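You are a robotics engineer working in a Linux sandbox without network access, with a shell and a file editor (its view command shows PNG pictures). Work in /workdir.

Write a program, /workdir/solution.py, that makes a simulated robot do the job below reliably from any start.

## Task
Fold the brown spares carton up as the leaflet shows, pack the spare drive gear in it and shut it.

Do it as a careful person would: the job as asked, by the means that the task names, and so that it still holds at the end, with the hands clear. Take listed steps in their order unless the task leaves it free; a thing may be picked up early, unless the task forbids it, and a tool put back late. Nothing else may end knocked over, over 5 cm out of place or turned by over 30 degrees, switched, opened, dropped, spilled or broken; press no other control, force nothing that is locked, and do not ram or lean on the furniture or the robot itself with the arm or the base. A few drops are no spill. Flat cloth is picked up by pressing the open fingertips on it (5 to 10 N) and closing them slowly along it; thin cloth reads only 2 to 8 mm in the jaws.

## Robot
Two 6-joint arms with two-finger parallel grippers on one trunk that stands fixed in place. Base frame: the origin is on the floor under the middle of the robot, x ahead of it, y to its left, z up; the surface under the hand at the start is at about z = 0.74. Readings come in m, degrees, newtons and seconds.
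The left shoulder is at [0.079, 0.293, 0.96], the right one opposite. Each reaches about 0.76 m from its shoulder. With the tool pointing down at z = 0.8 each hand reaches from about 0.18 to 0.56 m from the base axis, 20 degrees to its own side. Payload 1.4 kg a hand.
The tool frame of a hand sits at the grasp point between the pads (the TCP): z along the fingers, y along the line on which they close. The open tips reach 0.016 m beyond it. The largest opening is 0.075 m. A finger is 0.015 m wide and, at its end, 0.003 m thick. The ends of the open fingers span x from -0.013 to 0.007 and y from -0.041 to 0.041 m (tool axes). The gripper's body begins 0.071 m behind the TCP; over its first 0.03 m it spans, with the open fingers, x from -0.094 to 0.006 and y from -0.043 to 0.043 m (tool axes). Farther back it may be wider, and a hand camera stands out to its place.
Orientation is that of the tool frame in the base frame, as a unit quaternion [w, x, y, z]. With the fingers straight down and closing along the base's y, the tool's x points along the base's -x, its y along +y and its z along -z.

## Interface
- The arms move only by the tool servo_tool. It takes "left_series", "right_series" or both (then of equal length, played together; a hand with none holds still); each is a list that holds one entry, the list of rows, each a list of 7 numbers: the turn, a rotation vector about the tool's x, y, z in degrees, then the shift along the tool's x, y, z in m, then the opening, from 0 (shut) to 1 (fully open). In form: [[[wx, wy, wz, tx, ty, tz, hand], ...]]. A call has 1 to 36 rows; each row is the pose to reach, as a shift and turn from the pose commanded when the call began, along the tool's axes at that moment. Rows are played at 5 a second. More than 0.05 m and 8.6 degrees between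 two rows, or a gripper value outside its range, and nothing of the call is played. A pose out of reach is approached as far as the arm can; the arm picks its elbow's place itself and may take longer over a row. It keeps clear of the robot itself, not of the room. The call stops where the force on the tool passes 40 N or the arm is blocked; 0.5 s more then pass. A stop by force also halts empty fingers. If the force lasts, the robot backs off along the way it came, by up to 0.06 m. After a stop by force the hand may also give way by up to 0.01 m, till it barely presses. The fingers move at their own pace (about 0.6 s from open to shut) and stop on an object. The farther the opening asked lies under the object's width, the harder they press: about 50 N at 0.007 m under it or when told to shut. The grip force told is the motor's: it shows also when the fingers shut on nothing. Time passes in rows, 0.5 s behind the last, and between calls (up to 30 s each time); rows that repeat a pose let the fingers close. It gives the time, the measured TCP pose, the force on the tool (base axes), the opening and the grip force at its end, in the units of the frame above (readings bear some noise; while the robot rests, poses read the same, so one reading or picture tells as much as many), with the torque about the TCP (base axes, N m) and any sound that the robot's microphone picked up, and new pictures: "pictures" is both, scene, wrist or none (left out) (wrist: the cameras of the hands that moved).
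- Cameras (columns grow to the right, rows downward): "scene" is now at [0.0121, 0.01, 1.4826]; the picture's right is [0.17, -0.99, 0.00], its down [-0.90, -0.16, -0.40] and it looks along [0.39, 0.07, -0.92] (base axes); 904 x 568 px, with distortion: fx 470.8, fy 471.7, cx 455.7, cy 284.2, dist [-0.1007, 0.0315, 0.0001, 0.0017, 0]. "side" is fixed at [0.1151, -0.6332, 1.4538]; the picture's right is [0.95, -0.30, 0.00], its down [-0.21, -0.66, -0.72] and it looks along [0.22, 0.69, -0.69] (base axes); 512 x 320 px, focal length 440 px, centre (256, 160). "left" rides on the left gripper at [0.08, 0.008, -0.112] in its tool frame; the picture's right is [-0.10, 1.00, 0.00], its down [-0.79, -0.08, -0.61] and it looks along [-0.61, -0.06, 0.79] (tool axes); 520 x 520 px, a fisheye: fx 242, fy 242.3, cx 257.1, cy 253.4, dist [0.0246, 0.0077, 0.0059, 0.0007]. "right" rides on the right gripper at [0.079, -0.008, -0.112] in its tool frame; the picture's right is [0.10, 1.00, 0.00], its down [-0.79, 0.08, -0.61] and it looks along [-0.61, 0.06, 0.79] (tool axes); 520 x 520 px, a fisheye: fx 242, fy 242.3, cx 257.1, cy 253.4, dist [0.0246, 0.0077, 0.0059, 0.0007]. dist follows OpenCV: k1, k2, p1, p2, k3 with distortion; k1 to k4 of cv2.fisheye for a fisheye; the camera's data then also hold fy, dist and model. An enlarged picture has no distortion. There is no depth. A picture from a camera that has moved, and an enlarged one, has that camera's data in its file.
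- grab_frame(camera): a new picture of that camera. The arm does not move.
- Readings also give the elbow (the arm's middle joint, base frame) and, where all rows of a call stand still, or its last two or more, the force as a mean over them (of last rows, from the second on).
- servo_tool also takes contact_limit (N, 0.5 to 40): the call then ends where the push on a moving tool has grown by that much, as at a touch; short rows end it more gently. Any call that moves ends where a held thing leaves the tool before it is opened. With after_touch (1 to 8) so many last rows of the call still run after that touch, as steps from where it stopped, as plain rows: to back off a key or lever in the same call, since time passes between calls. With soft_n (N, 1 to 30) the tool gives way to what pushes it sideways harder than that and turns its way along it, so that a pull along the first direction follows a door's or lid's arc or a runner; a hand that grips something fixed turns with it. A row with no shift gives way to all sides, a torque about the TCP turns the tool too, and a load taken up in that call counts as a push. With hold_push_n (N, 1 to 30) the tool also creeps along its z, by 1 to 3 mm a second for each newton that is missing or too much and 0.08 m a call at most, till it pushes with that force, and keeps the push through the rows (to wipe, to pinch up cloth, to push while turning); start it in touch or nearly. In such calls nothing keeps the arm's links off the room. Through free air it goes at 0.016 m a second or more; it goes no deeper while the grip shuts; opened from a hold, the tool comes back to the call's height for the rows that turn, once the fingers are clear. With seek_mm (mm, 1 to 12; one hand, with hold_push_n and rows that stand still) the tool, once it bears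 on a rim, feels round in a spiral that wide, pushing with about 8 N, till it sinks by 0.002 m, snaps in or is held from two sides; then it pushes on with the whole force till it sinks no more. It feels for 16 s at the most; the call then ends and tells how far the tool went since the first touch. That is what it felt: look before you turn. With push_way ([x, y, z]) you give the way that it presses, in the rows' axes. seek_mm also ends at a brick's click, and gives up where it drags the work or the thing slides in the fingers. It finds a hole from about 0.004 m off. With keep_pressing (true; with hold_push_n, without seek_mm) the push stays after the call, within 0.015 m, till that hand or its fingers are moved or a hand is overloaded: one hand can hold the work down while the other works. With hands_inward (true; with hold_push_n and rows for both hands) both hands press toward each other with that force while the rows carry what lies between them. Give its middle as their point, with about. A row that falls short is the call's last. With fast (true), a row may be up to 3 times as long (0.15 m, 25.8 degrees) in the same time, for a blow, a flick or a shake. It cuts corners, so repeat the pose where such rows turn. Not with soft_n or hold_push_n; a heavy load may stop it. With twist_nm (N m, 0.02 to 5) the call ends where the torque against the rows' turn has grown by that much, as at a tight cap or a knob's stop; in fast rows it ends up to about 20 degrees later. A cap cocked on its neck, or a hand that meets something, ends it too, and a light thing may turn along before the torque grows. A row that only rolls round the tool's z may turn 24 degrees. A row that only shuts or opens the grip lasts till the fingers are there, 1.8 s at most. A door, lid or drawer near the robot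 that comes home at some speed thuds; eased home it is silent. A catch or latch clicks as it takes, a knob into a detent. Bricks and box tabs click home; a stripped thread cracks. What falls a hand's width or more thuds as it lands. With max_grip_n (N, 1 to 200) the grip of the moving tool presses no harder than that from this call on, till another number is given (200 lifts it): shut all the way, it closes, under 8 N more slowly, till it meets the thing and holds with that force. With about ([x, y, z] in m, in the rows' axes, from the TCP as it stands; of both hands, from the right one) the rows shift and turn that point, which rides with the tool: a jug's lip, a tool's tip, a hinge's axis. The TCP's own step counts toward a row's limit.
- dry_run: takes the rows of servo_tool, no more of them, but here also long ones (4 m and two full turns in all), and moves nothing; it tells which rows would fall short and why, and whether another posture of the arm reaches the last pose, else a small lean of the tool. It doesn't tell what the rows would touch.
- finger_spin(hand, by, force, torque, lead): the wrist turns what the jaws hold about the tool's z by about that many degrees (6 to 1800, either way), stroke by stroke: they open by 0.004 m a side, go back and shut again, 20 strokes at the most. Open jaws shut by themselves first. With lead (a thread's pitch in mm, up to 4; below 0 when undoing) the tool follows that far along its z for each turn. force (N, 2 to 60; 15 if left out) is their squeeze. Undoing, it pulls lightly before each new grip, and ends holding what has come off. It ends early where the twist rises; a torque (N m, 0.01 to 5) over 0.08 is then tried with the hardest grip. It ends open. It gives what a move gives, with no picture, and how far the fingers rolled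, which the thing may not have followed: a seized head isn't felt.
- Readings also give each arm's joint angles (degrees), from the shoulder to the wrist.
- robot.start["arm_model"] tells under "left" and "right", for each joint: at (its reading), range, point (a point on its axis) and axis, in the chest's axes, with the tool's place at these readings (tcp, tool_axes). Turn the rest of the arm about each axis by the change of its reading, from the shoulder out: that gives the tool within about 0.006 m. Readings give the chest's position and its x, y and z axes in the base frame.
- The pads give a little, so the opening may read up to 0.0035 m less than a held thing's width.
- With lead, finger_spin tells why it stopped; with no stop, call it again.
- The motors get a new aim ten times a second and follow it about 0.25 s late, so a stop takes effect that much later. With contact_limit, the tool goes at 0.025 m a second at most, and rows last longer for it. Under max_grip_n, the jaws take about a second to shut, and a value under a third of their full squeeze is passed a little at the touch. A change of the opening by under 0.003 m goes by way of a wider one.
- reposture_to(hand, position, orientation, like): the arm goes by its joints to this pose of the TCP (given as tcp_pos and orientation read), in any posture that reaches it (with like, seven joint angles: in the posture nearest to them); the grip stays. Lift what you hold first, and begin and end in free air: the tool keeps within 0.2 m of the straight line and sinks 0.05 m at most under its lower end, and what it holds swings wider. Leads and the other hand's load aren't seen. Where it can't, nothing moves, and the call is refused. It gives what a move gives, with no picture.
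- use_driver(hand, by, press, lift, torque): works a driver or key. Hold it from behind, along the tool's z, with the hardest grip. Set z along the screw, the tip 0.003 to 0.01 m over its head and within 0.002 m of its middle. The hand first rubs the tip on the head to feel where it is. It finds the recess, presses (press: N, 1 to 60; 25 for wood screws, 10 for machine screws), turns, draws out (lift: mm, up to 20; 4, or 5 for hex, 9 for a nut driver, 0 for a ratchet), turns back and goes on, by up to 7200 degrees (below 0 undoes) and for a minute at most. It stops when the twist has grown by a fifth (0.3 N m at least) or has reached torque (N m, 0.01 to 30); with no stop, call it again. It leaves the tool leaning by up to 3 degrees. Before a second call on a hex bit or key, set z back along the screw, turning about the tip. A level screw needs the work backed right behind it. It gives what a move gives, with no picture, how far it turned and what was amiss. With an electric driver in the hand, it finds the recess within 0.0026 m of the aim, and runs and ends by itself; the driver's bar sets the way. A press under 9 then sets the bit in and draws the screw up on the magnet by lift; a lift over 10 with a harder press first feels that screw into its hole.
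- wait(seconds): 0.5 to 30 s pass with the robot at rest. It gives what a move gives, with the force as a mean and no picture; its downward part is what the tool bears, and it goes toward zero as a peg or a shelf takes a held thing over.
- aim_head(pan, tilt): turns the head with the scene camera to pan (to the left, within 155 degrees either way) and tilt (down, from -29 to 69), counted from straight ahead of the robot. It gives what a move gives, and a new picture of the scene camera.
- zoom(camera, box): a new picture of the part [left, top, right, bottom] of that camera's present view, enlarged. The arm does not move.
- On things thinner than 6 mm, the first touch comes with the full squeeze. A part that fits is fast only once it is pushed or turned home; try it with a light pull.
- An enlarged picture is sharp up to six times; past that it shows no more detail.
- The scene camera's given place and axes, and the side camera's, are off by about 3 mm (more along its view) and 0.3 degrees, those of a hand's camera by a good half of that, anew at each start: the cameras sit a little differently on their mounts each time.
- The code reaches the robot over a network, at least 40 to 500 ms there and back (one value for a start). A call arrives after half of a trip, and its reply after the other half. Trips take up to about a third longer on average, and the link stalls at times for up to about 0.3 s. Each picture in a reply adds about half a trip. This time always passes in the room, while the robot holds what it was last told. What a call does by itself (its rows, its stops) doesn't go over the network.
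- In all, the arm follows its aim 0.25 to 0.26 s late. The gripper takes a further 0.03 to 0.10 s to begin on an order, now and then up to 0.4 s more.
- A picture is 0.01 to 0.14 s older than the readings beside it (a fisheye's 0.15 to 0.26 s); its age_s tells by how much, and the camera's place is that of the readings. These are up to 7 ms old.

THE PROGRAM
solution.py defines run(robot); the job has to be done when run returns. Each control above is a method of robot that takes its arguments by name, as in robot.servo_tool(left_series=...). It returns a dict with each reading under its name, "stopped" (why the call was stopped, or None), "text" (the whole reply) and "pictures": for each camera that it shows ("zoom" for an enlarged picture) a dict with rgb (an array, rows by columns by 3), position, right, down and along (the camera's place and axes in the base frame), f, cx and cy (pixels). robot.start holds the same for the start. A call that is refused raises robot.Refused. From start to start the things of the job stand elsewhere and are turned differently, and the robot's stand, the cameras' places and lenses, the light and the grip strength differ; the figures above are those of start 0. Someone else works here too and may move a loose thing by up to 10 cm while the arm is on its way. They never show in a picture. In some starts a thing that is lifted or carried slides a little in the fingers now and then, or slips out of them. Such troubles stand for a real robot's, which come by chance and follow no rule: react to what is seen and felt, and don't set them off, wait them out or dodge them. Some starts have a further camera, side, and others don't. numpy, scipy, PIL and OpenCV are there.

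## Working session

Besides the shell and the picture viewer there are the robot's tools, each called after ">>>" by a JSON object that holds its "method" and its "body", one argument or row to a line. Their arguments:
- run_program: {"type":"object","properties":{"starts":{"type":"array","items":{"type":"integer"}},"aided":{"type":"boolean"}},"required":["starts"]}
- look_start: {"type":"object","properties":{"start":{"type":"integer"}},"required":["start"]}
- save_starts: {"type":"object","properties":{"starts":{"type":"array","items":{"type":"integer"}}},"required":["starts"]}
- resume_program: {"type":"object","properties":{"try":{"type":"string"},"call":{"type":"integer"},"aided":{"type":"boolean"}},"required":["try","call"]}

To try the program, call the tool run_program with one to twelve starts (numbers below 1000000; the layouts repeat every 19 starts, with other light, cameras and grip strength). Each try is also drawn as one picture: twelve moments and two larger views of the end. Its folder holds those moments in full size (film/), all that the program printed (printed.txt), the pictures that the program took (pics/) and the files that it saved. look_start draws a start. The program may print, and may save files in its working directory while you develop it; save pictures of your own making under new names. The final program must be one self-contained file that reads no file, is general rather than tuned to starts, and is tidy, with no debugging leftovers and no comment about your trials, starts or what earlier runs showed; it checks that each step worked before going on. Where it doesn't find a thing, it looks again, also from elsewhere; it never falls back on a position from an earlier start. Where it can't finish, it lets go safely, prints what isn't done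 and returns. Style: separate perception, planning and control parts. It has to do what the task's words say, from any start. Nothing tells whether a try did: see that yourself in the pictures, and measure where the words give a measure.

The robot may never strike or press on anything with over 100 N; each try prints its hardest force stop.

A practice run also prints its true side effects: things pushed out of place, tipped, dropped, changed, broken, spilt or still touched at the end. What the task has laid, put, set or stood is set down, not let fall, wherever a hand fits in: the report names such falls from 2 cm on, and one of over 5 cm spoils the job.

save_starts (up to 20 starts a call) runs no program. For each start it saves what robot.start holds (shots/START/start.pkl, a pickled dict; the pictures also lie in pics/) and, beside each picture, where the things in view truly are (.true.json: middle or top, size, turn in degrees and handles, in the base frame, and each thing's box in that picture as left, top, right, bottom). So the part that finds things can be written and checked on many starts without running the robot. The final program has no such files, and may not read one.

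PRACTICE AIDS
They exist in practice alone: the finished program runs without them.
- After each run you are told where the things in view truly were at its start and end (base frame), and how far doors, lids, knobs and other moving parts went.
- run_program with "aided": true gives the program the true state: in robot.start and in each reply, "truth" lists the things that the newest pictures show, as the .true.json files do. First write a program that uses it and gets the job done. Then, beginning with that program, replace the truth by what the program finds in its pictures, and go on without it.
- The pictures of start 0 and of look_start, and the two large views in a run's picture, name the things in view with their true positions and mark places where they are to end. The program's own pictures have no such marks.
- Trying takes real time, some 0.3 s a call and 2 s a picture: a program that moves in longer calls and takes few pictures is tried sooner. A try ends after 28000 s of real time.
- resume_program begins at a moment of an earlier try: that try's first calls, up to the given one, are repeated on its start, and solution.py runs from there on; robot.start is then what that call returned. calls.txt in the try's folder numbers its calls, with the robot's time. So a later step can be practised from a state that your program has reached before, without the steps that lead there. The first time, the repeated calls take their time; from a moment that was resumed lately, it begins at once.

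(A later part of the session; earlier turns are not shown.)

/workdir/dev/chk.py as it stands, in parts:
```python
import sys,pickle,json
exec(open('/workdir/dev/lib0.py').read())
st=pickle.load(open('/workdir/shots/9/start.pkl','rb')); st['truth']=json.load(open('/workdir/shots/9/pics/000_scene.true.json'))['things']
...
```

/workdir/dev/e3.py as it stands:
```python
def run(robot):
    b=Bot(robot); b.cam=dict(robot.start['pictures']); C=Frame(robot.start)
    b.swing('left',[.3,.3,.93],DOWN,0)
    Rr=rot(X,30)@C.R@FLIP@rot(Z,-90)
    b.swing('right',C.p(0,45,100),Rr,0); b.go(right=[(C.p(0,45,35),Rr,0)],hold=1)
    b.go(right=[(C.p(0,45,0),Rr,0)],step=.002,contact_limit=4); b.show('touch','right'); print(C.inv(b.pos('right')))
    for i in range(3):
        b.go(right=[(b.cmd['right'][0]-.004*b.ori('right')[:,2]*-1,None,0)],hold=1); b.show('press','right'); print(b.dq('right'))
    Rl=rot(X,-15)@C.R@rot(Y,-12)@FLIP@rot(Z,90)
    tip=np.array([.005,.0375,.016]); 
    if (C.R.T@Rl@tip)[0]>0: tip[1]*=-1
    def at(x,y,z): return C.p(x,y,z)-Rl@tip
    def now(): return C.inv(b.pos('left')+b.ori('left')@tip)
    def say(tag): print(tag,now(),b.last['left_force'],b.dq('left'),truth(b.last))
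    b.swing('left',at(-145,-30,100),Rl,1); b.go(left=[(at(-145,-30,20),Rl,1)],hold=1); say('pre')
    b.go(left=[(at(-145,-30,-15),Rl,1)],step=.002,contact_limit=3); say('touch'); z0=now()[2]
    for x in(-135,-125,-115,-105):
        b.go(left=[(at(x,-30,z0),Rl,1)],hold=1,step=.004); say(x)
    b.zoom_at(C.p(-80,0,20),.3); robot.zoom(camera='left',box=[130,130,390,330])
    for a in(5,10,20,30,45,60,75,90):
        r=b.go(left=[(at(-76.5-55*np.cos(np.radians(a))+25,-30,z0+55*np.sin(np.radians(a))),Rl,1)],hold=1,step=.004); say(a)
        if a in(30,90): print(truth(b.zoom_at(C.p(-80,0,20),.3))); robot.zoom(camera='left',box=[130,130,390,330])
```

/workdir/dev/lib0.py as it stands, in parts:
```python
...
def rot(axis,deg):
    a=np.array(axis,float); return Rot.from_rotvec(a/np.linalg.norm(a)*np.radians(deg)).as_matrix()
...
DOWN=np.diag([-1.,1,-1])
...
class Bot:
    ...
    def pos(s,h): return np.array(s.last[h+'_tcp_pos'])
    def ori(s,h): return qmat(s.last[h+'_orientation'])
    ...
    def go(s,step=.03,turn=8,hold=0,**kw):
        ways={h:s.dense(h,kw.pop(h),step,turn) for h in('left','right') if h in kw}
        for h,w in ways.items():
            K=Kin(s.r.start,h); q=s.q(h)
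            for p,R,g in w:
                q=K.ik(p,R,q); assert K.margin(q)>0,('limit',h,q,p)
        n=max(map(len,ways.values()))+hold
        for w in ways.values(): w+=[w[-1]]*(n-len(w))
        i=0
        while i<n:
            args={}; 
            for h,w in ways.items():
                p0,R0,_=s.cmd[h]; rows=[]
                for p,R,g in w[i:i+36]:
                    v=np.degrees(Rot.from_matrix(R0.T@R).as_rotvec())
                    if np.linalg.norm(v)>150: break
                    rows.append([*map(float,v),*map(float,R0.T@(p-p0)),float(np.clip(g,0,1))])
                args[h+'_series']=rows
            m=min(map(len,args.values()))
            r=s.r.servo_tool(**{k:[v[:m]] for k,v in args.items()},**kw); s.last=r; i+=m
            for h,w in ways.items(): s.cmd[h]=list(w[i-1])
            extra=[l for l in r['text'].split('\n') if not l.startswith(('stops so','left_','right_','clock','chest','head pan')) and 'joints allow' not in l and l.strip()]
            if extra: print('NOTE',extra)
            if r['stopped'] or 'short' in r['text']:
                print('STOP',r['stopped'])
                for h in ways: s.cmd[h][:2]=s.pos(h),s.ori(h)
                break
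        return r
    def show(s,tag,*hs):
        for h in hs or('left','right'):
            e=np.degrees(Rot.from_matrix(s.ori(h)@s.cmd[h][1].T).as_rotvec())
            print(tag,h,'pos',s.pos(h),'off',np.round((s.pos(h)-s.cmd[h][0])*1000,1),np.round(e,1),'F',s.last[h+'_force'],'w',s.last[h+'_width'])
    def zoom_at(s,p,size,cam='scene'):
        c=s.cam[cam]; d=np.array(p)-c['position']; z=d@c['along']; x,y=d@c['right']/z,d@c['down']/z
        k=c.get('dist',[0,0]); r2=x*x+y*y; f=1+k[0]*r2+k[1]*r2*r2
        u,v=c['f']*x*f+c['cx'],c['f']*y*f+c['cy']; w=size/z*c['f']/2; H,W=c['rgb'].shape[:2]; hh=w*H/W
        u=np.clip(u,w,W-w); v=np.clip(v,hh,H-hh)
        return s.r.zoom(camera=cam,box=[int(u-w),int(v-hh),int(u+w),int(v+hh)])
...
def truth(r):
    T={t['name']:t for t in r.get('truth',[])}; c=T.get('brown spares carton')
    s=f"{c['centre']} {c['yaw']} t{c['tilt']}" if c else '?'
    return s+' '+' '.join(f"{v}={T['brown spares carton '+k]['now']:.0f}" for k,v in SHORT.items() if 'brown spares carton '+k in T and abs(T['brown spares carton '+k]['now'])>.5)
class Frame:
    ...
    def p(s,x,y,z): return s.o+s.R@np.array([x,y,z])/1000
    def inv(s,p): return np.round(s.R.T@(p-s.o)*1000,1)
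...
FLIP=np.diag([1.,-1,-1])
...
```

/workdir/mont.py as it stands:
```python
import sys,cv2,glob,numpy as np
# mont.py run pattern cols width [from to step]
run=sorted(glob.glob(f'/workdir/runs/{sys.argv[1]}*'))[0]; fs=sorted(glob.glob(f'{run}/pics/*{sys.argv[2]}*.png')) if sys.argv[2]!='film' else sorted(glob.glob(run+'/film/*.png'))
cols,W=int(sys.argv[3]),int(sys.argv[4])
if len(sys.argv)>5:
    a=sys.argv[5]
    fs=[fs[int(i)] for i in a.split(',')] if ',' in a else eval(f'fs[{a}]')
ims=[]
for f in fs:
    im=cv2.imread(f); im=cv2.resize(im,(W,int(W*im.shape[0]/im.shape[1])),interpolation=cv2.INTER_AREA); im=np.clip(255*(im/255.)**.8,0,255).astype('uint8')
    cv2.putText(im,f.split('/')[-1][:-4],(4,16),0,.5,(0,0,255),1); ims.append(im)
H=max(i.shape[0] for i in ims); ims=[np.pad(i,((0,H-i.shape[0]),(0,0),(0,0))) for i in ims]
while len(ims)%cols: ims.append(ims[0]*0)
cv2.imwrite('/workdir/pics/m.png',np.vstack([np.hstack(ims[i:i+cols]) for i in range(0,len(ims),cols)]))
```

```bash
cd /workdir; head -14 runs/006_start13/printed.txt | cut -c1-220; ls runs/006_start13/film; python3 mont.py 006 film 1 700 -1:
```

```text
NOTE ["stopped in row 8 (right hand): the force on the tool changed by as much as was asked; the commanded pose now lies on the row's line, as far along as the tool got"]
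STOP stopped in row 8 (right hand): the force on the tool changed by as much as was asked; the commanded pose now lies on the row's line, as far along as the tool got
touch right pos [ 0.3215 -0.0937  0.763 ] off [0. 0. 0.] [0. 0. 0.] F [-0.2, 0.1, 2.4] w 0.0
[-0.1 45.8 23. ]
press right pos [ 0.321  -0.0929  0.7618] off [-0.5 -1.2  2.3] [ 0.1  0.3 -0.1] F [0.6, -2.9, 15.0] w 0.0
dq [-0.2 -0.5 -0.   0.7 -0.2 -0.1] tau [-0.85 -4.32 -2.39 -0.3  -0.02 -0.02]
press right pos [ 0.3201 -0.0924  0.7608] off [-1.4 -2.7  4.7] [-0.2  0.5 -0.8] F [-3.8, -8.6, 26.9] w 0.0
dq [-0.3 -1.1  0.1  1.4  0.   0.6] tau [-1.46 -6.7  -1.81  0.73 -0.07  0.19]
press right pos [ 0.3183 -0.0925  0.7576] off [-3.1 -4.7  5. ] [-1.   1.  -1.1] F [-3.0, -11.2, 30.3] w 0.0
dq [-0.2 -1.3 -0.   2.4  0.5  0.8] tau [-2.25 -7.52 -1.99  0.87  0.28  0.14]
NOTE ['stopped in row 17 (left hand): the arm was blocked (arm near the other arm); the commanded pose is now the measured one']
STOP stopped in row 17 (left hand): the arm was blocked (arm near the other arm); the commanded pose is now the measured one
NOTE ['left hand out of reach, approached as far as the arm can: row 3 (row 3: the arm would meet the other arm; short by 0.018 m and 2.0 degrees)']
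STOP None
00_0s.png
01_7s.png
02_7s.png
03_13s.png
04_20s.png
05_20s.png
06_25s.png
07_25s.png
08_31s.png
09_37s.png
10_37s.png
11_40s.png
```

View /workdir/pics/m.png

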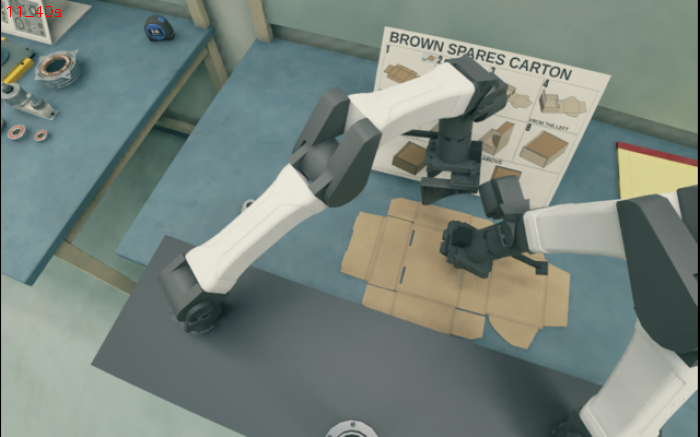

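```bash
cd /workdir; python3 - <<'E'
s=open('/workdir/dev/e3.py').read()
s=s.replace("""    Rr=rot(X,30)@C.R@FLIP@rot(Z,-90)
""","""    def row(h,p,R,g):
        p0,R0,_=b.cmd[h]; return [*np.degrees(Rot.from_matrix(R0.T@R).as_rotvec()),*(R0.T@(np.array(p)-p0)),g]
    for RL,RR in[(DOWN,DOWN),(rot(X,-50)@DOWN,rot(X,50)@DOWN)]:
        print(robot.dry_run(left_series=[[row('left',[.3,y,.85],RL,0) for y in(.2,.1,.05,0,-.05)]],right_series=[[row('right',[.3,-.05,.85],RR,0)]*5])['text'])
    Rr=rot(X,20)@C.R@FLIP@rot(Z,-90)
""")
s=s.replace("C.p(0,45,","C.p(0,100,").replace("Rr,0)","Rr,1)").replace("range(3)","range(1)").replace("None,0)],hold=1); b.show('press'","None,1)],hold=1); b.show('press'").replace("-.004*b.ori","-.005*b.ori").replace("[.3,-.05,.85],RR,1)","[.3,-.05,.85],RR,0)")
open('/workdir/dev/e3.py','w').write(s)
E
cat dev/lib0.py dev/e3.py > solution.py
```

```text
(no output)
```

>>> {"method": "run_program", "body": {
  "starts": [13],
  "aided": true
}}

```text
start 13: the program ran to its end; ended at 46 s after 28 calls; force stops 0; side effects: spares carton back is still touched; picture: runs/007_start13/film.png
truly, at the start (base frame, m): brown spares carton middle [0.319, -0.048, 0.741], turned -177.0 degrees; spare drive gear middle [0.301, 0.349, 0.759], turned 88.0 degrees; brown spares carton inside top [0.319, -0.05, 0.743], turned -177.0 degrees; brown spares carton right side middle [0.215, -0.054, 0.741], turned to -0.0 degrees (shut 90.0, open 0.0); brown spares carton back wall middle [0.323, -0.137, 0.741], turned to -0.0 degrees (shut 90.0, open 0.0); brown spares carton right back ear middle [0.22, -0.141, 0.741], turned to 0.0 degrees (shut 90.0, open 0.0); brown spares carton front wall middle [0.314, 0.041, 0.741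], turned to -0.0 degrees (shut 90.0, open 0.0); brown spares carton right front ear middle [0.211, 0.034, 0.741], turned to -0.0 degrees (shut 90.0, open 0.0); brown spares carton wall top middle [0.313, 0.072, 0.741], turned to -0.0 degrees (shut 90.0, open 0.0); brown spares carton inner wall middle [0.311, 0.102, 0.741], turned to -0.0 degrees (shut 90.0, open 0.0); brown spares carton left side middle [0.423, -0.043, 0.741], turned to -0.0 degrees (shut 90.0, open 0.0); brown spares carton lid middle [0.328, -0.221, 0.741], turned to -0.0 degrees (shut 90.0, open 0.0); brown spares carton left back ear middle [0.427, -0.13, 0.741], turned to 0.0 degrees (shut 90.0, open 0.0); brown spares carton right lid wing middle [0.236, -0.229, 0.741], turned to 0.0 degrees (shut 90.0, open 0.0); brown spares carton left front ear middle [0.418, 0.045, 0.741], turned to -0.0 degrees (shut 90.0, open 0.0); brown spares carton left lid wing middle [0.42, -0.219, 0.741], turned to 0.0 degrees (shut 90.0, open 0.0)
truly, at the end (base frame, m): brown spares carton middle [0.319, -0.048, 0.742], turned -177.0 degrees; spare drive gear middle [0.301, 0.349, 0.759], turned 88.0 degrees; brown spares carton inside top [0.319, -0.05, 0.743], turned -177.0 degrees; brown spares carton back wall middle [0.324, -0.137, 0.741], turned to -0.0 degrees (shut 90.0, open 0.0); brown spares carton lid middle [0.328, -0.221, 0.742], turned to 0.4 degrees (shut 90.0, open 0.0); brown spares carton front wall middle [0.314, 0.041, 0.742], turned to -0.0 degrees (shut 90.0, open 0.0); brown spares carton left back ear middle [0.427, -0.13, 0.742], turned to 0.0 degrees (shut 90.0, open 0.0); brown spares carton right back ear middle [0.22, -0.141, 0.742], turned to 0.0 degrees (shut 90.0, open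 0.0); brown spares carton left lid wing middle [0.42, -0.219, 0.742], turned to 0.0 degrees (shut 90.0, open 0.0); brown spares carton wall top middle [0.313, 0.072, 0.742], turned to -0.0 degrees (shut 90.0, open 0.0); brown spares carton right lid wing middle [0.236, -0.229, 0.742], turned to 0.0 degrees (shut 90.0, open 0.0); brown spares carton left front ear middle [0.418, 0.045, 0.742], turned to -0.0 degrees (shut 90.0, open 0.0); brown spares carton left side middle [0.423, -0.043, 0.742], turned to 0.0 degrees (shut 90.0, open 0.0); brown spares carton inner wall middle [0.311, 0.102, 0.742], turned to -0.0 degrees (shut 90.0, open 0.0); brown spares carton lid flap middle [0.332, -0.3, 0.742], turned to -0.0 degrees (shut 90.0, open 0.0); brown spares carton right side middle [0.215, -0.053, 0.742], turned to 0.0 degrees (shut 90.0, open 0.0)
truly, parts that move: brown spares carton right side turns from 90 (shut) to 0 (open) degrees: -0 at the start, -0 to -0 on the way, 0 at the end; brown spares carton back wall turns from 90 (shut) to 0 (open) degrees: -0 at the start, -0.1 to -0 on the way, -0 at the end; brown spares carton right back ear turns from 90 (shut) to 0 (open) degrees: 0 at the start, 0 to 0 on the way, 0 at the end; brown spares carton front wall turns from 90 (shut) to 0 (open) degrees: -0 at the start, -0 to -0 on the way, -0 at the end; brown spares carton right front ear turns from 90 (shut) to 0 (open) degrees: -0 at the start, -0 to -0 on the way, -0 at the end; brown spares carton wall top turns from 90 (shut) to 0 (open) degrees: -0 at the start, -0 to -0 on the way, -0 at the end; brown spares carton inner wall turns from 90 (shut) to 0 (open) degrees: -0 at the start, -0 to -0 on the way, -0 at the end; brown spares carton left side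 turns from 90 (shut) to 0 (open) degrees: -0 at the start, -0 to -0 on the way, 0 at the end
 -0.1 -0.2  0.2  0.4] tau [-0.32 -0.73 -2.06 -2.14  0.05 -0.29] [0.319, -0.048, 0.741] -177.0 t0 
NOTE ["stopped in row 3 (left hand): the force on the tool changed by as much as was asked; the commanded pose now lies on the row's line, as far along as the tool got"]
STOP stopped in row 3 (left hand): the force on the tool changed by as much as was asked; the commanded pose now lies on the row's line, as far along as the tool got
touch [-144.   -33.    11.8] [2.8, -2.5, -0.1] dq [0. 0. 0. 0. 0. 0.] tau [ 0.05 -0.66 -1.08 -0.93 -0.05 -0.12] [0.319, -0.048, 0.742] -177.0 t0 
-135 [-135.2  -29.9   11.1] [4.2, -3.0, -0.4] dq [ 0.   0.6 -1.1  0.9  0.1 -0.6] tau [-0.19 -0.75 -1.43 -1.24  0.06 -0.22] [0.319, -0.048, 0.742] -177.0 t0 
-125 [-125.2  -29.7   10.5] [3.6, -2.5, -1.7] dq [ 0.   0.7 -1.   0.8 -0.  -0.7] tau [-0.23 -0.04 -0.98 -1.1   0.11 -0.19] [0.319, -0.048, 0.742] -177.0 t0 
-115 [-115.4  -30.    11.2] [4.9, -2.5, -0.7] dq [-0.   0.6 -0.9  0.9 -0.1 -0.8] tau [-0.68 -0.67 -1.54 -1.31  0.22 -0.21] [0.319, -0.048, 0.742] -177.0 t0 
-105 [-104.9  -30.3   10.2] [4.9, -2.9, -1.1] dq [-0.   0.3 -0.3  0.3 -0.1 -0.7] tau [-0.53 -0.5  -1.53 -1.32  0.22 -0.25] [0.319, -0.048, 0.742] -177.0 t0 
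5 [-106.9  -28.8   15.5] [-0.4, 0.9, -1.2] dq [ 0.   0.4 -0.5  0.2 -0.1 -0.6] tau [-0.14  0.66  0.52  0.16  0.09 -0.03] [0.319, -0.048, 0.742] -177.0 t0 
10 [-106.5  -28.9   20. ] [0.7, -1.2, -2.4] dq [ 0.   0.6 -0.8  0.4 -0.1 -0.6] tau [ 0.23  0.78  0.06 -0.42  0.01 -0.11] [0.319, -0.048, 0.742] -177.0 t0 
20 [-104.3  -30.2   29.1] [3.3, -3.3, -0.1] dq [-0.1  0.3 -0.2  0.1 -0.1 -0.8] tau [ 0.07 -0.76 -1.48 -1.16 -0.03 -0.17] [0.319, -0.048, 0.742] -177.0 t0 
30 [-99.4 -30.4  37.4] [3.9, -2.8, -1.0] dq [-0.1  0.2  0.   0.  -0.1 -0.8] tau [-0.25 -0.36 -1.32 -1.22  0.12 -0.25] [0.319, -0.048, 0.742] -177.0 t0 
[0.319, -0.048, 0.742] -177.0 t0 
45 [-91.2 -30.5  48.3] [3.6, -2.3, -0.7] dq [-0.1  0.4 -0.1  0.  -0.1 -0.9] tau [-0.43 -0.33 -1.17 -1.05  0.12 -0.14] [0.319, -0.048, 0.742] -177.0 t0 
60 [-79.4 -30.4  57.3] [4.3, -2.4, -0.4] dq [-0.1  0.5 -0.4  0.4 -0.1 -0.8] tau [-0.59 -0.48 -1.39 -1.16  0.22 -0.21] [0.319, -0.048, 0.742] -177.0 t0 
75 [-64.9 -30.6  63.5] [-3.3, 3.2, -1.0] dq [-0.   0.2 -0.1  0.3 -0.2 -0.8] tau [ 0.12  1.    1.65  1.07 -0.    0.12] [0.319, -0.048, 0.742] -177.0 t0 
90 [-51.5 -31.   66.2] [2.2, -1.5, -0.9] dq [-0.2  0.2 -0.2  0.6 -0.2 -0.9] tau [-0.25  0.01 -0.66 -0.67  0.09 -0.14] [0.319, -0.048, 0.742] -177.0 t0 
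[0.319, -0.048, 0.742] -177.0 t0
```

```bash
cd /workdir; head -12 runs/007_start13/printed.txt | cut -c1-600; cat >> dev/lib0.py <<'E'
def _touch(s,h,force=3.,step=.002,most=30,log=False):
    f0=None
    for i in range(most):
        s.go(**{h:[(s.cmd[h][0]-Z*step,None,None)]}); f=s.last[h+'_force'][2]
        if log: print('  t',round(s.cmd[h][0][2]*1000,1),round(s.pos(h)[2]*1000,1),s.last[h+'_force'])
        if i>0 and f>force: return True
    return False
Bot.touch=_touch
E
python3 - <<'E'
s=open('/workdir/dev/e3.py').read()
s=s.replace("b.go(left=[(at(-145,-30,-15),Rl,1)],step=.002,contact_limit=3)","b.go(left=[(at(-145,-30,12),Rl,1)]); b.touch('left',log=True)")
i=s.index("    def row"); j=s.index("    Rr=rot")
s=s[:i]+s[j:]
s=s.replace("print(tag,now(),b.last['left_force'],b.dq('left'),truth(b.last))","print(tag,now(),b.last['left_force'],truth(b.last)[27:])")
open('/workdir/dev/e3.py','w').write(s)
E
cat dev/lib0.py dev/e3.py > solution.py
```

```text
left hand would fall short: row 2, 3, 4, 5 (row 2: the arm would meet the other arm; short by 0.009 m and 0.0 degrees; no clear posture reaches the last pose from here)
every row is in reach
NOTE ["stopped in row 9 (right hand): the force on the tool changed by as much as was asked; the commanded pose now lies on the row's line, as far along as the tool got"]
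STOP stopped in row 9 (right hand): the force on the tool changed by as much as was asked; the commanded pose now lies on the row's line, as far along as the tool got
touch right pos [ 0.3247 -0.1496  0.7618] off [0. 0. 0.] [0. 0. 0.] F [-0.6, 1.0, 1.5] w 0.075
[ -0.4 101.8  21.8]
press right pos [ 0.3239 -0.1489  0.7604] off [-0.8 -1.   3.3] [-0.2  0.3  0.2] F [-3.7, -3.7, 18.9] w 0.075
dq [-0.1 -0.6 -0.2  1.3 -0.  -0.3] tau [-0.39 -4.48 -1.27  0.73  0.12  0.08]
pre [-144.7  -31.8   14.5] [7.0, -5.1, -1.8] dq [-0.1  0.7 -0.1 -0.2  0.2  0.4] tau [-0.32 -0.73 -2.06 -2.14  0.05 -0.29] [0.319, -0.048, 0.741] -177.0 t0 
NOTE ["stopped in row 3 (left hand): the force on the tool changed by as much as was asked; the commanded pose now lies on the row's line, as far along as the tool got"]
STOP stopped in row 3 (left hand): the force on the tool changed by as much as was asked; the commanded pose now lies on the row's line, as far along as the tool got
touch [-144.   -33.    11.8] [2.8, -2.5, -0.1] dq [0. 0. 0. 0. 0. 0.] tau [ 0.05 -0.66 -1.08 -0.93 -0.05 -0.12] [0.319, -0.048, 0.742] -177.0 t0 
```

>>> {"method": "run_program", "body": {
  "starts": [13],
  "aided": true
}}

```text
start 13: the program ran to its end; ended at 48 s after 29 calls; force stops 0; side effects: spares carton back is still touched; picture: runs/008_start13/film.png
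truly, at the start (base frame, m): brown spares carton middle [0.319, -0.048, 0.741], turned -177.0 degrees; spare drive gear middle [0.301, 0.349, 0.759], turned 88.0 degrees; brown spares carton inside top [0.319, -0.05, 0.743], turned -177.0 degrees; brown spares carton right side middle [0.215, -0.054, 0.741], turned to -0.0 degrees (shut 90.0, open 0.0); brown spares carton back wall middle [0.323, -0.137, 0.741], turned to -0.0 degrees (shut 90.0, open 0.0); brown spares carton right back ear middle [0.22, -0.141, 0.741], turned to 0.0 degrees (shut 90.0, open 0.0); brown spares carton front wall middle [0.314, 0.041, 0.741], turned to -0.0 degrees (shut 90.0, open 0.0); brown spares carton right front ear middle [0.211, 0.034, 0.741], turned to -0.0 degrees (shut 90.0, open 0.0); brown spares carton wall top middle [0.313, 0.072, 0.741], turned to -0.0 degrees (shut 90.0, open 0.0); brown spares carton inner wall middle [0.311, 0.102, 0.741], turned to -0.0 degrees (shut 90.0, open 0.0); brown spares carton left side middle [0.423, -0.043, 0.741], turned to -0.0 degrees (shut 90.0, open 0.0); brown spares carton lid middle [0.328, -0.221, 0.741], turned to -0.0 degrees (shut 90.0, open 0.0); brown spares carton left back ear middle [0.427, -0.13, 0.741], turned to 0.0 degrees (shut 90.0, open 0.0); brown spares carton right lid wing middle [0.236, -0.229, 0.741], turned to 0.0 degrees (shut 90.0, open 0.0); brown spares carton left front ear middle [0.418, 0.045, 0.741], turned to -0.0 degrees (shut 90.0, open 0.0); brown spares carton left lid wing middle [0.42, -0.219, 0.741], turned to 0.0 degrees (shut 90.0, open 0.0)
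truly, at the end (base frame, m): brown spares carton middle [0.319, -0.048, 0.741], turned -177.0 degrees; spare drive gear middle [0.301, 0.349, 0.759], turned 88.0 degrees; brown spares carton inside top [0.319, -0.05, 0.743], turned -177.0 degrees; brown spares carton back wall middle [0.323, -0.137, 0.741], turned to -0.1 degrees (shut 90.0, open 0.0); brown spares carton lid middle [0.328, -0.221, 0.742], turned to 0.6 degrees (shut 90.0, open 0.0); brown spares carton front wall middle [0.314, 0.041, 0.742], turned to -0.0 degrees (shut 90.0, open 0.0); brown spares carton left back ear middle [0.427, -0.13, 0.742], turned to 0.0 degrees (shut 90.0, open 0.0); brown spares carton wall top middle [0.312, 0.072, 0.742], turned to -0.0 degrees (shut 90.0, open 0.0); brown spares carton right back ear middle [0.219, -0.141, 0.742], turned to 0.0 degrees (shut 90.0, open 0.0); brown spares carton left front ear middle [0.418, 0.045, 0.742], turned to 0.0 degrees (shut 90.0, open 0.0); brown spares carton left side middle [0.423, -0.043, 0.741], turned to 0.0 degrees (shut 90.0, open 0.0); brown spares carton left lid wing middle [0.42, -0.219, 0.742], turned to 0.0 degrees (shut 90.0, open 0.0); brown spares carton right lid wing middle [0.236, -0.229, 0.742], turned to 0.0 degrees (shut 90.0, open 0.0); brown spares carton inner wall middle [0.311, 0.102, 0.742], turned to -0.0 degrees (shut 90.0, open 0.0); brown spares carton lid flap middle [0.332, -0.3, 0.743], turned to -0.0 degrees (shut 90.0, open 0.0); brown spares carton right side middle [0.215, -0.054, 0.742], turned to 0.0 degrees (shut 90.0, open 0.0)
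truly, parts that move: brown spares carton right side turns from 90 (shut) to 0 (open) degrees: -0 at the start, -0 to -0 on the way, 0 at the end; brown spares carton back wall turns from 90 (shut) to 0 (open) degrees: -0 at the start, -0.1 to -0 on the way, -0.1 at the end; brown spares carton right back ear turns from 90 (shut) to 0 (open) degrees: 0 at the start, 0 to 0 on the way, 0 at the end; brown spares carton front wall turns from 90 (shut) to 0 (open) degrees: -0 at the start, -0 to -0 on the way, -0 at the end; brown spares carton right front ear turns from 90 (shut) to 0 (open) degrees: -0 at the start, -0 to -0 on the way, -0 at the end; brown spares carton wall top turns from 90 (shut) to 0 (open) degrees: -0 at the start, -0 to -0 on the way, -0 at the end; brown spares carton inner wall turns from 90 (shut) to 0 (open) degrees: -0 at the start, -0 to -0 on the way, -0 at the end; brown spares carton left side turns from 90 (shut) to 0 (open) degrees: -0 at the start, -0 to -0 on the way, 0 at the end
NOTE ["stopped in row 9 (right hand): the force on the tool changed by as much as was asked; the commanded pose now lies on the row's line, as far along as the tool got"]
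STOP stopped in row 9 (right hand): the force on the tool changed by as much as was asked; the commanded pose now lies on the row's line, as far along as the tool got
touch right pos [ 0.3248 -0.1493  0.7619] off [0. 0. 0.] [0. 0. 0.] F [-0.8, 0.1, 2.4] w 0.0749
[ -0.5 101.5  21.9]
press right pos [ 0.324  -0.1487  0.7601] off [-0.8 -1.1  2.9] [ 0.  -0.   0.1] F [0.1, -1.5, 19.9] w 0.0749
dq [-0.1 -0.7  0.2  0.6 -0.  -0.2] tau [-0.35 -5.35 -3.09 -0.07  0.08 -0.03]
pre [-145.   -31.7   16.5] [4.6, -3.3, -0.8] .0 t0 
  t 774.4 770.1 [2.3, -1.3, 0.3]
  t 772.4 768.6 [5.8, -5.0, 1.6]
  t 770.4 767.5 [-4.5, 1.8, 5.1]
touch [-145.   -32.8    3. ] [-4.5, 1.8, 5.1] .0 t0 
-135 [-141.4  -31.1    3.2] [5.0, -1.8, 8.8] .0 t0 
-125 [-139.8  -30.9    3.2] [6.6, -1.9, 6.9] .0 t0 
-115 [-138.4  -30.2    3.9] [8.2, 1.5, 5.8] .0 t0 
-105 [-135.   -29.3    4.1] [13.6, 4.9, 6.3] .0 t0 LID=1
5 [-123.5  -32.4    4.3] [-0.2, 5.7, 0.1] .0 t0 LID=1
10 [-123.4  -32.6    6.9] [3.0, 4.2, -2.1] .0 t0 LID=1
20 [-104.4  -33.    15.2] [3.8, -1.9, -1.1] .0 t0 LID=1
30 [-99.8 -33.3  23.4] [3.0, -1.9, -1.2] .0 t0 LID=1
[0.319, -0.048, 0.741] -177.0 t0 LID=1
45 [-91.9 -33.6  35.5] [3.6, -1.9, -1.1] .0 t0 LID=1
60 [-79.2 -33.8  44.1] [4.0, -3.9, -0.8] .0 t0 LID=1
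75 [-67.7 -33.6  48.7] [4.6, -4.5, -0.9] .0 t0 LID=1
90 [-52.8 -32.4  50.7] [-0.5, 0.5, -0.4] .0 t0 LID=1
[0.319, -0.048, 0.741] -177.0 t0 LID=1
```

```bash
cd /workdir; sed -i "s/if extra: print('NOTE',extra)/if extra: print('NOTE',[e[:110] for e in extra])/; s/^                print('STOP',r\['stopped'\])//" dev/lib0.py; cat >> dev/lib0.py <<'E'
def angles(r): return ' '.join(truth(r).split()[5:])
E
cat > dev/e4.py <<'E'
def run(robot):
    b=Bot(robot); b.cam=dict(robot.start['pictures']); C=Frame(robot.start)
    b.swing('right',[.3,-.4,.93],DOWN,1)
    Rl=rot(X,-35)@C.R@FLIP
    b.swing('left',C.p(0,170,100),Rl,0); b.go(left=[(C.p(0,170,25),Rl,0)]); b.touch('left',5); b.go(left=[(b.cmd['left'][0]+.005*Rl[:,2],None,0)],hold=1); b.show('hold','left')
    tip=np.array([.0,-.0375,.016])
    for lean in(55,35):
        R=rot(X,lean)@C.R@FLIP
        def at(x,y,z): return C.p(x,y,z)-R@tip
        def now(): return C.inv(b.pos('right')+b.ori('right')@tip)
        def say(tag): print(tag,now(),b.last['right_force'],angles(b.last))
        def pic(): b.zoom_at(C.p(0,260,10),.2); robot.zoom(camera='right',box=[130,160,290,260])
        b.swing('right',at(0,290,80),R,1); b.go(right=[(at(0,290,14),R,1)],hold=1); say('pre')
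        b.touch('right',2.5,step=.0015,log=True); say('touch'); z0=now()[2]
        pic()
        for y in(280,270,260,250):
            b.go(right=[(at(0,y,z0),R,1)],hold=1,step=.004); say(y)
        pic()
        for z in(3,6,10,15,22,30):
            r=b.go(right=[(at(0,250-z/3,z0+z),R,1)],hold=1,step=.002); say(z)
        pic()
        b.go(right=[(at(0,290,z0+40),R,1)]); say('off')
E
cat dev/lib0.py dev/e4.py > solution.py
```

```text
(no output)
```

>>> {"method": "run_program", "body": {
  "starts": [13],
  "aided": true
}}

```text
start 13: the program ran to its end; ended at 80 s after 58 calls; force stops 0; side effects: spares carton lid is still touched; picture: runs/009_start13/film.png
truly, at the start (base frame, m): brown spares carton middle [0.319, -0.048, 0.741], turned -177.0 degrees; spare drive gear middle [0.301, 0.349, 0.759], turned 88.0 degrees; brown spares carton inside top [0.319, -0.05, 0.743], turned -177.0 degrees; brown spares carton right side middle [0.215, -0.054, 0.741], turned to -0.0 degrees (shut 90.0, open 0.0); brown spares carton back wall middle [0.323, -0.137, 0.741], turned to -0.0 degrees (shut 90.0, open 0.0); brown spares carton right back ear middle [0.22, -0.141, 0.741], turned to 0.0 degrees (shut 90.0, open 0.0); brown spares carton front wall middle [0.314, 0.041, 0.741], turned to -0.0 degrees (shut 90.0, open 0.0); brown spares carton right front ear middle [0.211, 0.034, 0.741], turned to -0.0 degrees (shut 90.0, open 0.0); brown spares carton wall top middle [0.313, 0.072, 0.741], turned to -0.0 degrees (shut 90.0, open 0.0); brown spares carton inner wall middle [0.311, 0.102, 0.741], turned to -0.0 degrees (shut 90.0, open 0.0); brown spares carton left side middle [0.423, -0.043, 0.741], turned to -0.0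 degrees (shut 90.0, open 0.0); brown spares carton lid middle [0.328, -0.221, 0.741], turned to -0.0 degrees (shut 90.0, open 0.0); brown spares carton left back ear middle [0.427, -0.13, 0.741], turned to 0.0 degrees (shut 90.0, open 0.0); brown spares carton right lid wing middle [0.236, -0.229, 0.741], turned to 0.0 degrees (shut 90.0, open 0.0); brown spares carton left front ear middle [0.418, 0.045, 0.741], turned to -0.0 degrees (shut 90.0, open 0.0); brown spares carton left lid wing middle [0.42, -0.219, 0.741], turned to 0.0 degrees (shut 90.0, open 0.0)
truly, at the end (base frame, m): brown spares carton middle [0.321, -0.056, 0.742], turned -177.0 degrees; spare drive gear middle [0.301, 0.349, 0.759], turned 88.0 degrees; brown spares carton inside top [0.321, -0.058, 0.743], turned -177.0 degrees; brown spares carton lid middle [0.329, -0.229, 0.741], turned to 0.0 degrees (shut 90.0, open 0.0); brown spares carton back wall middle [0.325, -0.146, 0.741], turned to -0.0 degrees (shut 90.0, open 0.0); brown spares carton lid flap middle [0.332, -0.309, 0.742], turned to 0.2 degrees (shut 90.0, open 0.0); brown spares carton left lid wing middle [0.421, -0.228, 0.742], turned to 0.2 degrees (shut 90.0, open 0.0); brown spares carton right lid wing middle [0.237, -0.236, 0.742], turned to 0.1 degrees (shut 90.0, open 0.0); brown spares carton left back ear middle [0.429, -0.139, 0.742], turned to 0.0 degrees (shut 90.0, open 0.0); brown spares carton right back ear middle [0.221, -0.148, 0.742], turned to -0.0 degrees (shut 90.0, open 0.0); brown spares carton left side middle [0.425, -0.052, 0.742], turned to 0.0 degrees (shut 90.0, open 0.0); brown spares carton right side middle [0.217, -0.061, 0.742], turned to 0.0 degrees (shut 90.0, open 0.0); brown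 spares carton front wall middle [0.317, 0.033, 0.742], turned to 0.0 degrees (shut 90.0, open 0.0); brown spares carton left front ear middle [0.421, 0.036, 0.742], turned to 0.0 degrees (shut 90.0, open 0.0); brown spares carton right front ear middle [0.213, 0.027, 0.742], turned to 0.0 degrees (shut 90.0, open 0.0); brown spares carton wall top middle [0.316, 0.064, 0.742], turned to -0.0 degrees (shut 90.0, open 0.0)
truly, parts that move: brown spares carton right side turns from 90 (shut) to 0 (open) degrees: -0 at the start, -0 to -0 on the way, 0 at the end; brown spares carton back wall turns from 90 (shut) to 0 (open) degrees: -0 at the start, -0 to -0 on the way, -0 at the end; brown spares carton right back ear turns from 90 (shut) to 0 (open) degrees: 0 at the start, 0 to 0 on the way, -0 at the end; brown spares carton front wall turns from 90 (shut) to 0 (open) degrees: -0 at the start, -0 to -0 on the way, 0 at the end; brown spares carton right front ear turns from 90 (shut) to 0 (open) degrees: -0 at the start, -0 to -0 on the way, 0 at the end; brown spares carton wall top turns from 90 (shut) to 0 (open) degrees: -0 at the start, -0 to -0 on the way, -0 at the end; brown spares carton inner wall turns from 90 (shut) to 0 (open) degrees: -0 at the start, -0 to -0 on the way, -0 at the end; brown spares carton left side turns from 90 (shut) to 0 (open) degrees: -0 at the start, -0 to -0 on the way, 0 at the end
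hold left pos [ 0.3294 -0.2265  0.7708] off [ 1.5 -5.9 13.9] [-2.4  0.8 -0.8] F [-1.0, 6.9, 11.1] w 0.0
pre [ -0.2 289.7  14.6] [-2.0, 2.1, 0.5] 
  t 792.4 793.0 [-0.4, -0.6, 0.9]
  t 790.9 791.7 [-0.2, 0.2, 0.6]
  t 789.4 790.4 [-1.2, 1.3, 0.6]
  t 787.9 788.3 [-2.2, 1.7, 3.3]
touch [  1.1 289.5   8.4] [-2.2, 1.7, 3.3] 
280 [  1.6 280.3   8.2] [-0.1, -1.0, 0.3] 
270 [  0.  270.4   9.4] [1.0, -2.8, -1.2] 
260 [  1.4 259.6   7.9] [1.3, -1.9, -1.6] 
250 [  1.6 250.1   7.8] [1.1, -2.0, -0.9] 
3 [  1.  249.2   9.6] [-0.3, -0.6, -1.7] 
6 [  0.7 248.7  13. ] [1.1, -1.7, -1.2] 
10 [  1.2 246.9  17.1] [-1.1, -0.8, 0.4] 
15 [  0.9 245.1  22.3] [1.4, -2.0, -1.3] 
22 [  1.2 242.7  28.3] [1.9, -1.9, -1.4] 
30 [  0.1 240.4  36.7] [2.1, -1.8, -1.2] 
off [ -1.3 290.5  47.7] [-2.9, 2.7, 1.3] 
pre [ -0.2 290.6  14.8] [-0.9, 0.2, 1.0] 
  t 787.1 788.4 [-3.2, 1.9, 2.4]
  t 785.6 787.9 [-2.8, 1.5, 1.0]
  t 784.1 785.3 [-0.7, 0.5, 1.0]
  t 782.6 783.5 [-0.6, -0.4, 1.6]
  t 781.1 782.1 [-2.7, 1.5, 2.4]
  t 779.6 780.8 [-2.0, 0.4, 0.4]
  t 778.1 779.1 [-0.8, 0.5, 1.1]
  t 776.6 777.8 [0.2, -1.0, 0.9]
  t 775.1 775.7 [-0.1, -0.3, 1.3]
  t 773.6 775.4 [-2.2, -0.5, 4.0]
touch [ -0.4 290.3   0.8] [-2.2, -0.5, 4.0] 
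280 [ -0.5 288.3   0.7] [3.6, -7.2, 8.3] 
270 [ -0.7 285.7   0.4] [2.2, -9.5, 9.7] 
260 [  0.6 282.8   0. ] [3.0, -12.5, 14.4] 
250 [  2.5 281.3  -0.6] [1.5, -15.4, 16.3] 
3 [  1.2 281.2   0.1] [1.7, -15.5, 14.9] 
6 [  0.4 281.2   0.8] [1.0, -14.9, 8.5] 
10 [ -0.2 280.9   1.6] [2.3, -14.6, -2.0] 
15 [ -0.6 280.6   6.3] [1.2, -13.9, -1.6] FL=6
22 [  0.2 246.2  22.3] [0.7, -0.4, -1.7] 
30 [  0.5 241.9  28.7] [-0.1, -0.9, -0.7] 
off [  0.2 288.3  39. ] [-2.1, 2.4, 0.5]
```

```bash
cd /workdir; python3 mont.py 009 zoom 2 700 6:10
```

```text
(no output)
```

View /workdir/pics/m.png

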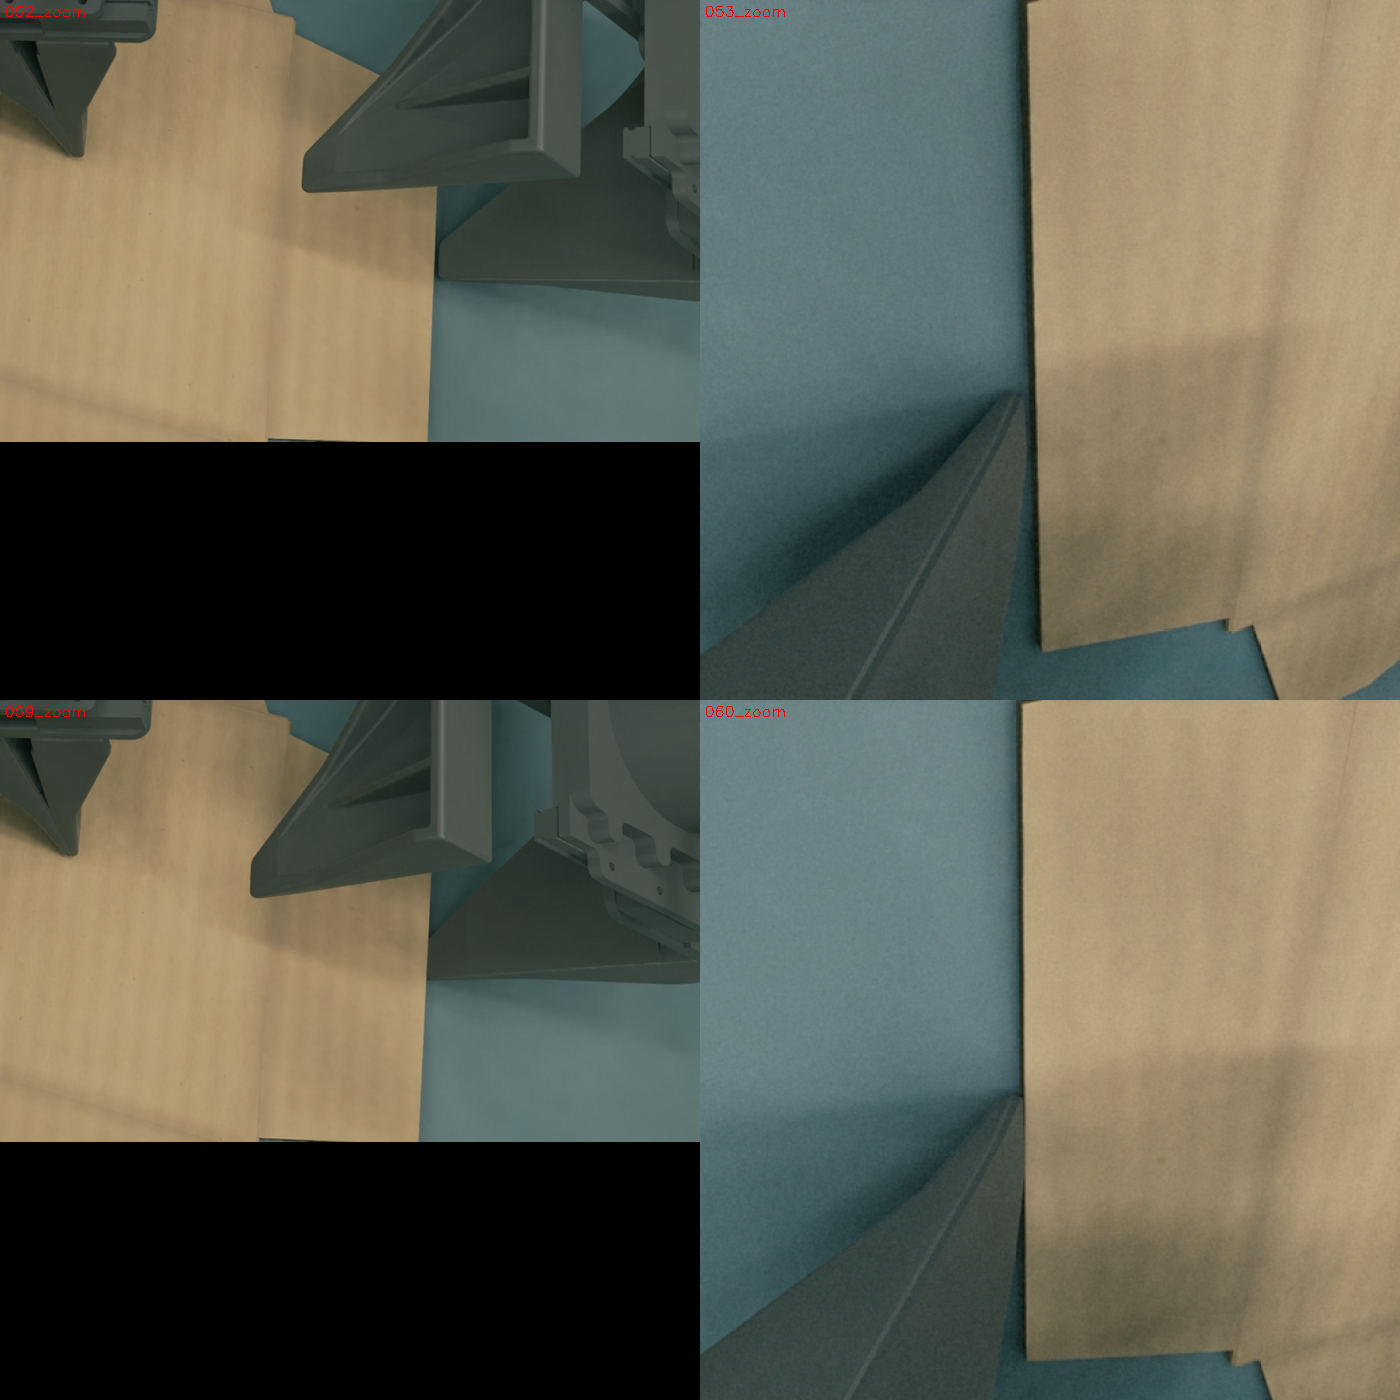

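```bash
cd /workdir; python3 - <<'E'
s=open('/workdir/dev/lib0.py').read()
s=s.replace("            extra=[l","            s.log.append(({h:list(s.cmd[h]) for h in s.cmd},{k:v for k,v in r.items() if k not in('pictures','text')}))\n            extra=[l")
s=s.replace("        if i>0 and f>force: return True","""        off=s.pos(h)[2]-s.cmd[h][0][2]
        if i>0 and f>force:
            if f0: return True
            f0=True
        else: f0=None""")
open('/workdir/dev/lib0.py','w').write(s)
E
cat > dev/e5.py <<'E'
def run(robot):
    b=Bot(robot); b.cam=dict(robot.start['pictures']); C=Frame(robot.start)
    b.swing('right',[.3,-.4,.93],DOWN,1)
    Rl=rot(X,-20)@C.R@FLIP
    b.swing('left',C.p(0,150,100),Rl,0); b.go(left=[(C.p(0,150,30),Rl,0)]); b.touch('left',4); b.go(left=[(b.cmd['left'][0]+.004*Rl[:,2],None,0)],hold=1); b.show('hold','left')
    C=Frame(robot.grab_frame(camera='scene'))
    tip=np.array([.0,-.0375,.016])
    for lean,push in((55,10),(55,20),(45,10),(35,10),(20,10),(8,10),(8,20)):
        R=rot(X,lean)@C.R@FLIP
        def at(x,y,z): return C.p(x,y,z)-R@tip
        def now(): return C.inv(b.pos('right')+b.ori('right')@tip)
        b.swing('right',at(0,285,50),R,1); b.go(right=[(at(0,285,7),R,1)],hold=1)
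        b.touch('right',2.5,step=.001); z0=now()[2]; print('LEAN',lean,push,now(),b.last['right_force'])
        b.go(right=[(at(0,275-push,z0+.3),R,1)],hold=1,step=.004); print(now(),b.last['right_force'])
        out=[]
        for z in(2,4,6,8,10,13,16,20,25):
            r=b.go(right=[(at(0,275-push-z*z/90,z0+z),R,1)],step=.002); out.append(f"{now()[1]},{now()[2]},{r['right_force'][1]}:{angles(r)}")
        print(' | '.join(out))
        r=b.go(right=[(at(0,300,z0+25),R,1)]); print('off',angles(r))
        if 'FL' in angles(r): break
    pickle.dump(b.log,open('log.pkl','wb'))
E
cat dev/lib0.py dev/e5.py > solution.py
```

```text
(no output)
```

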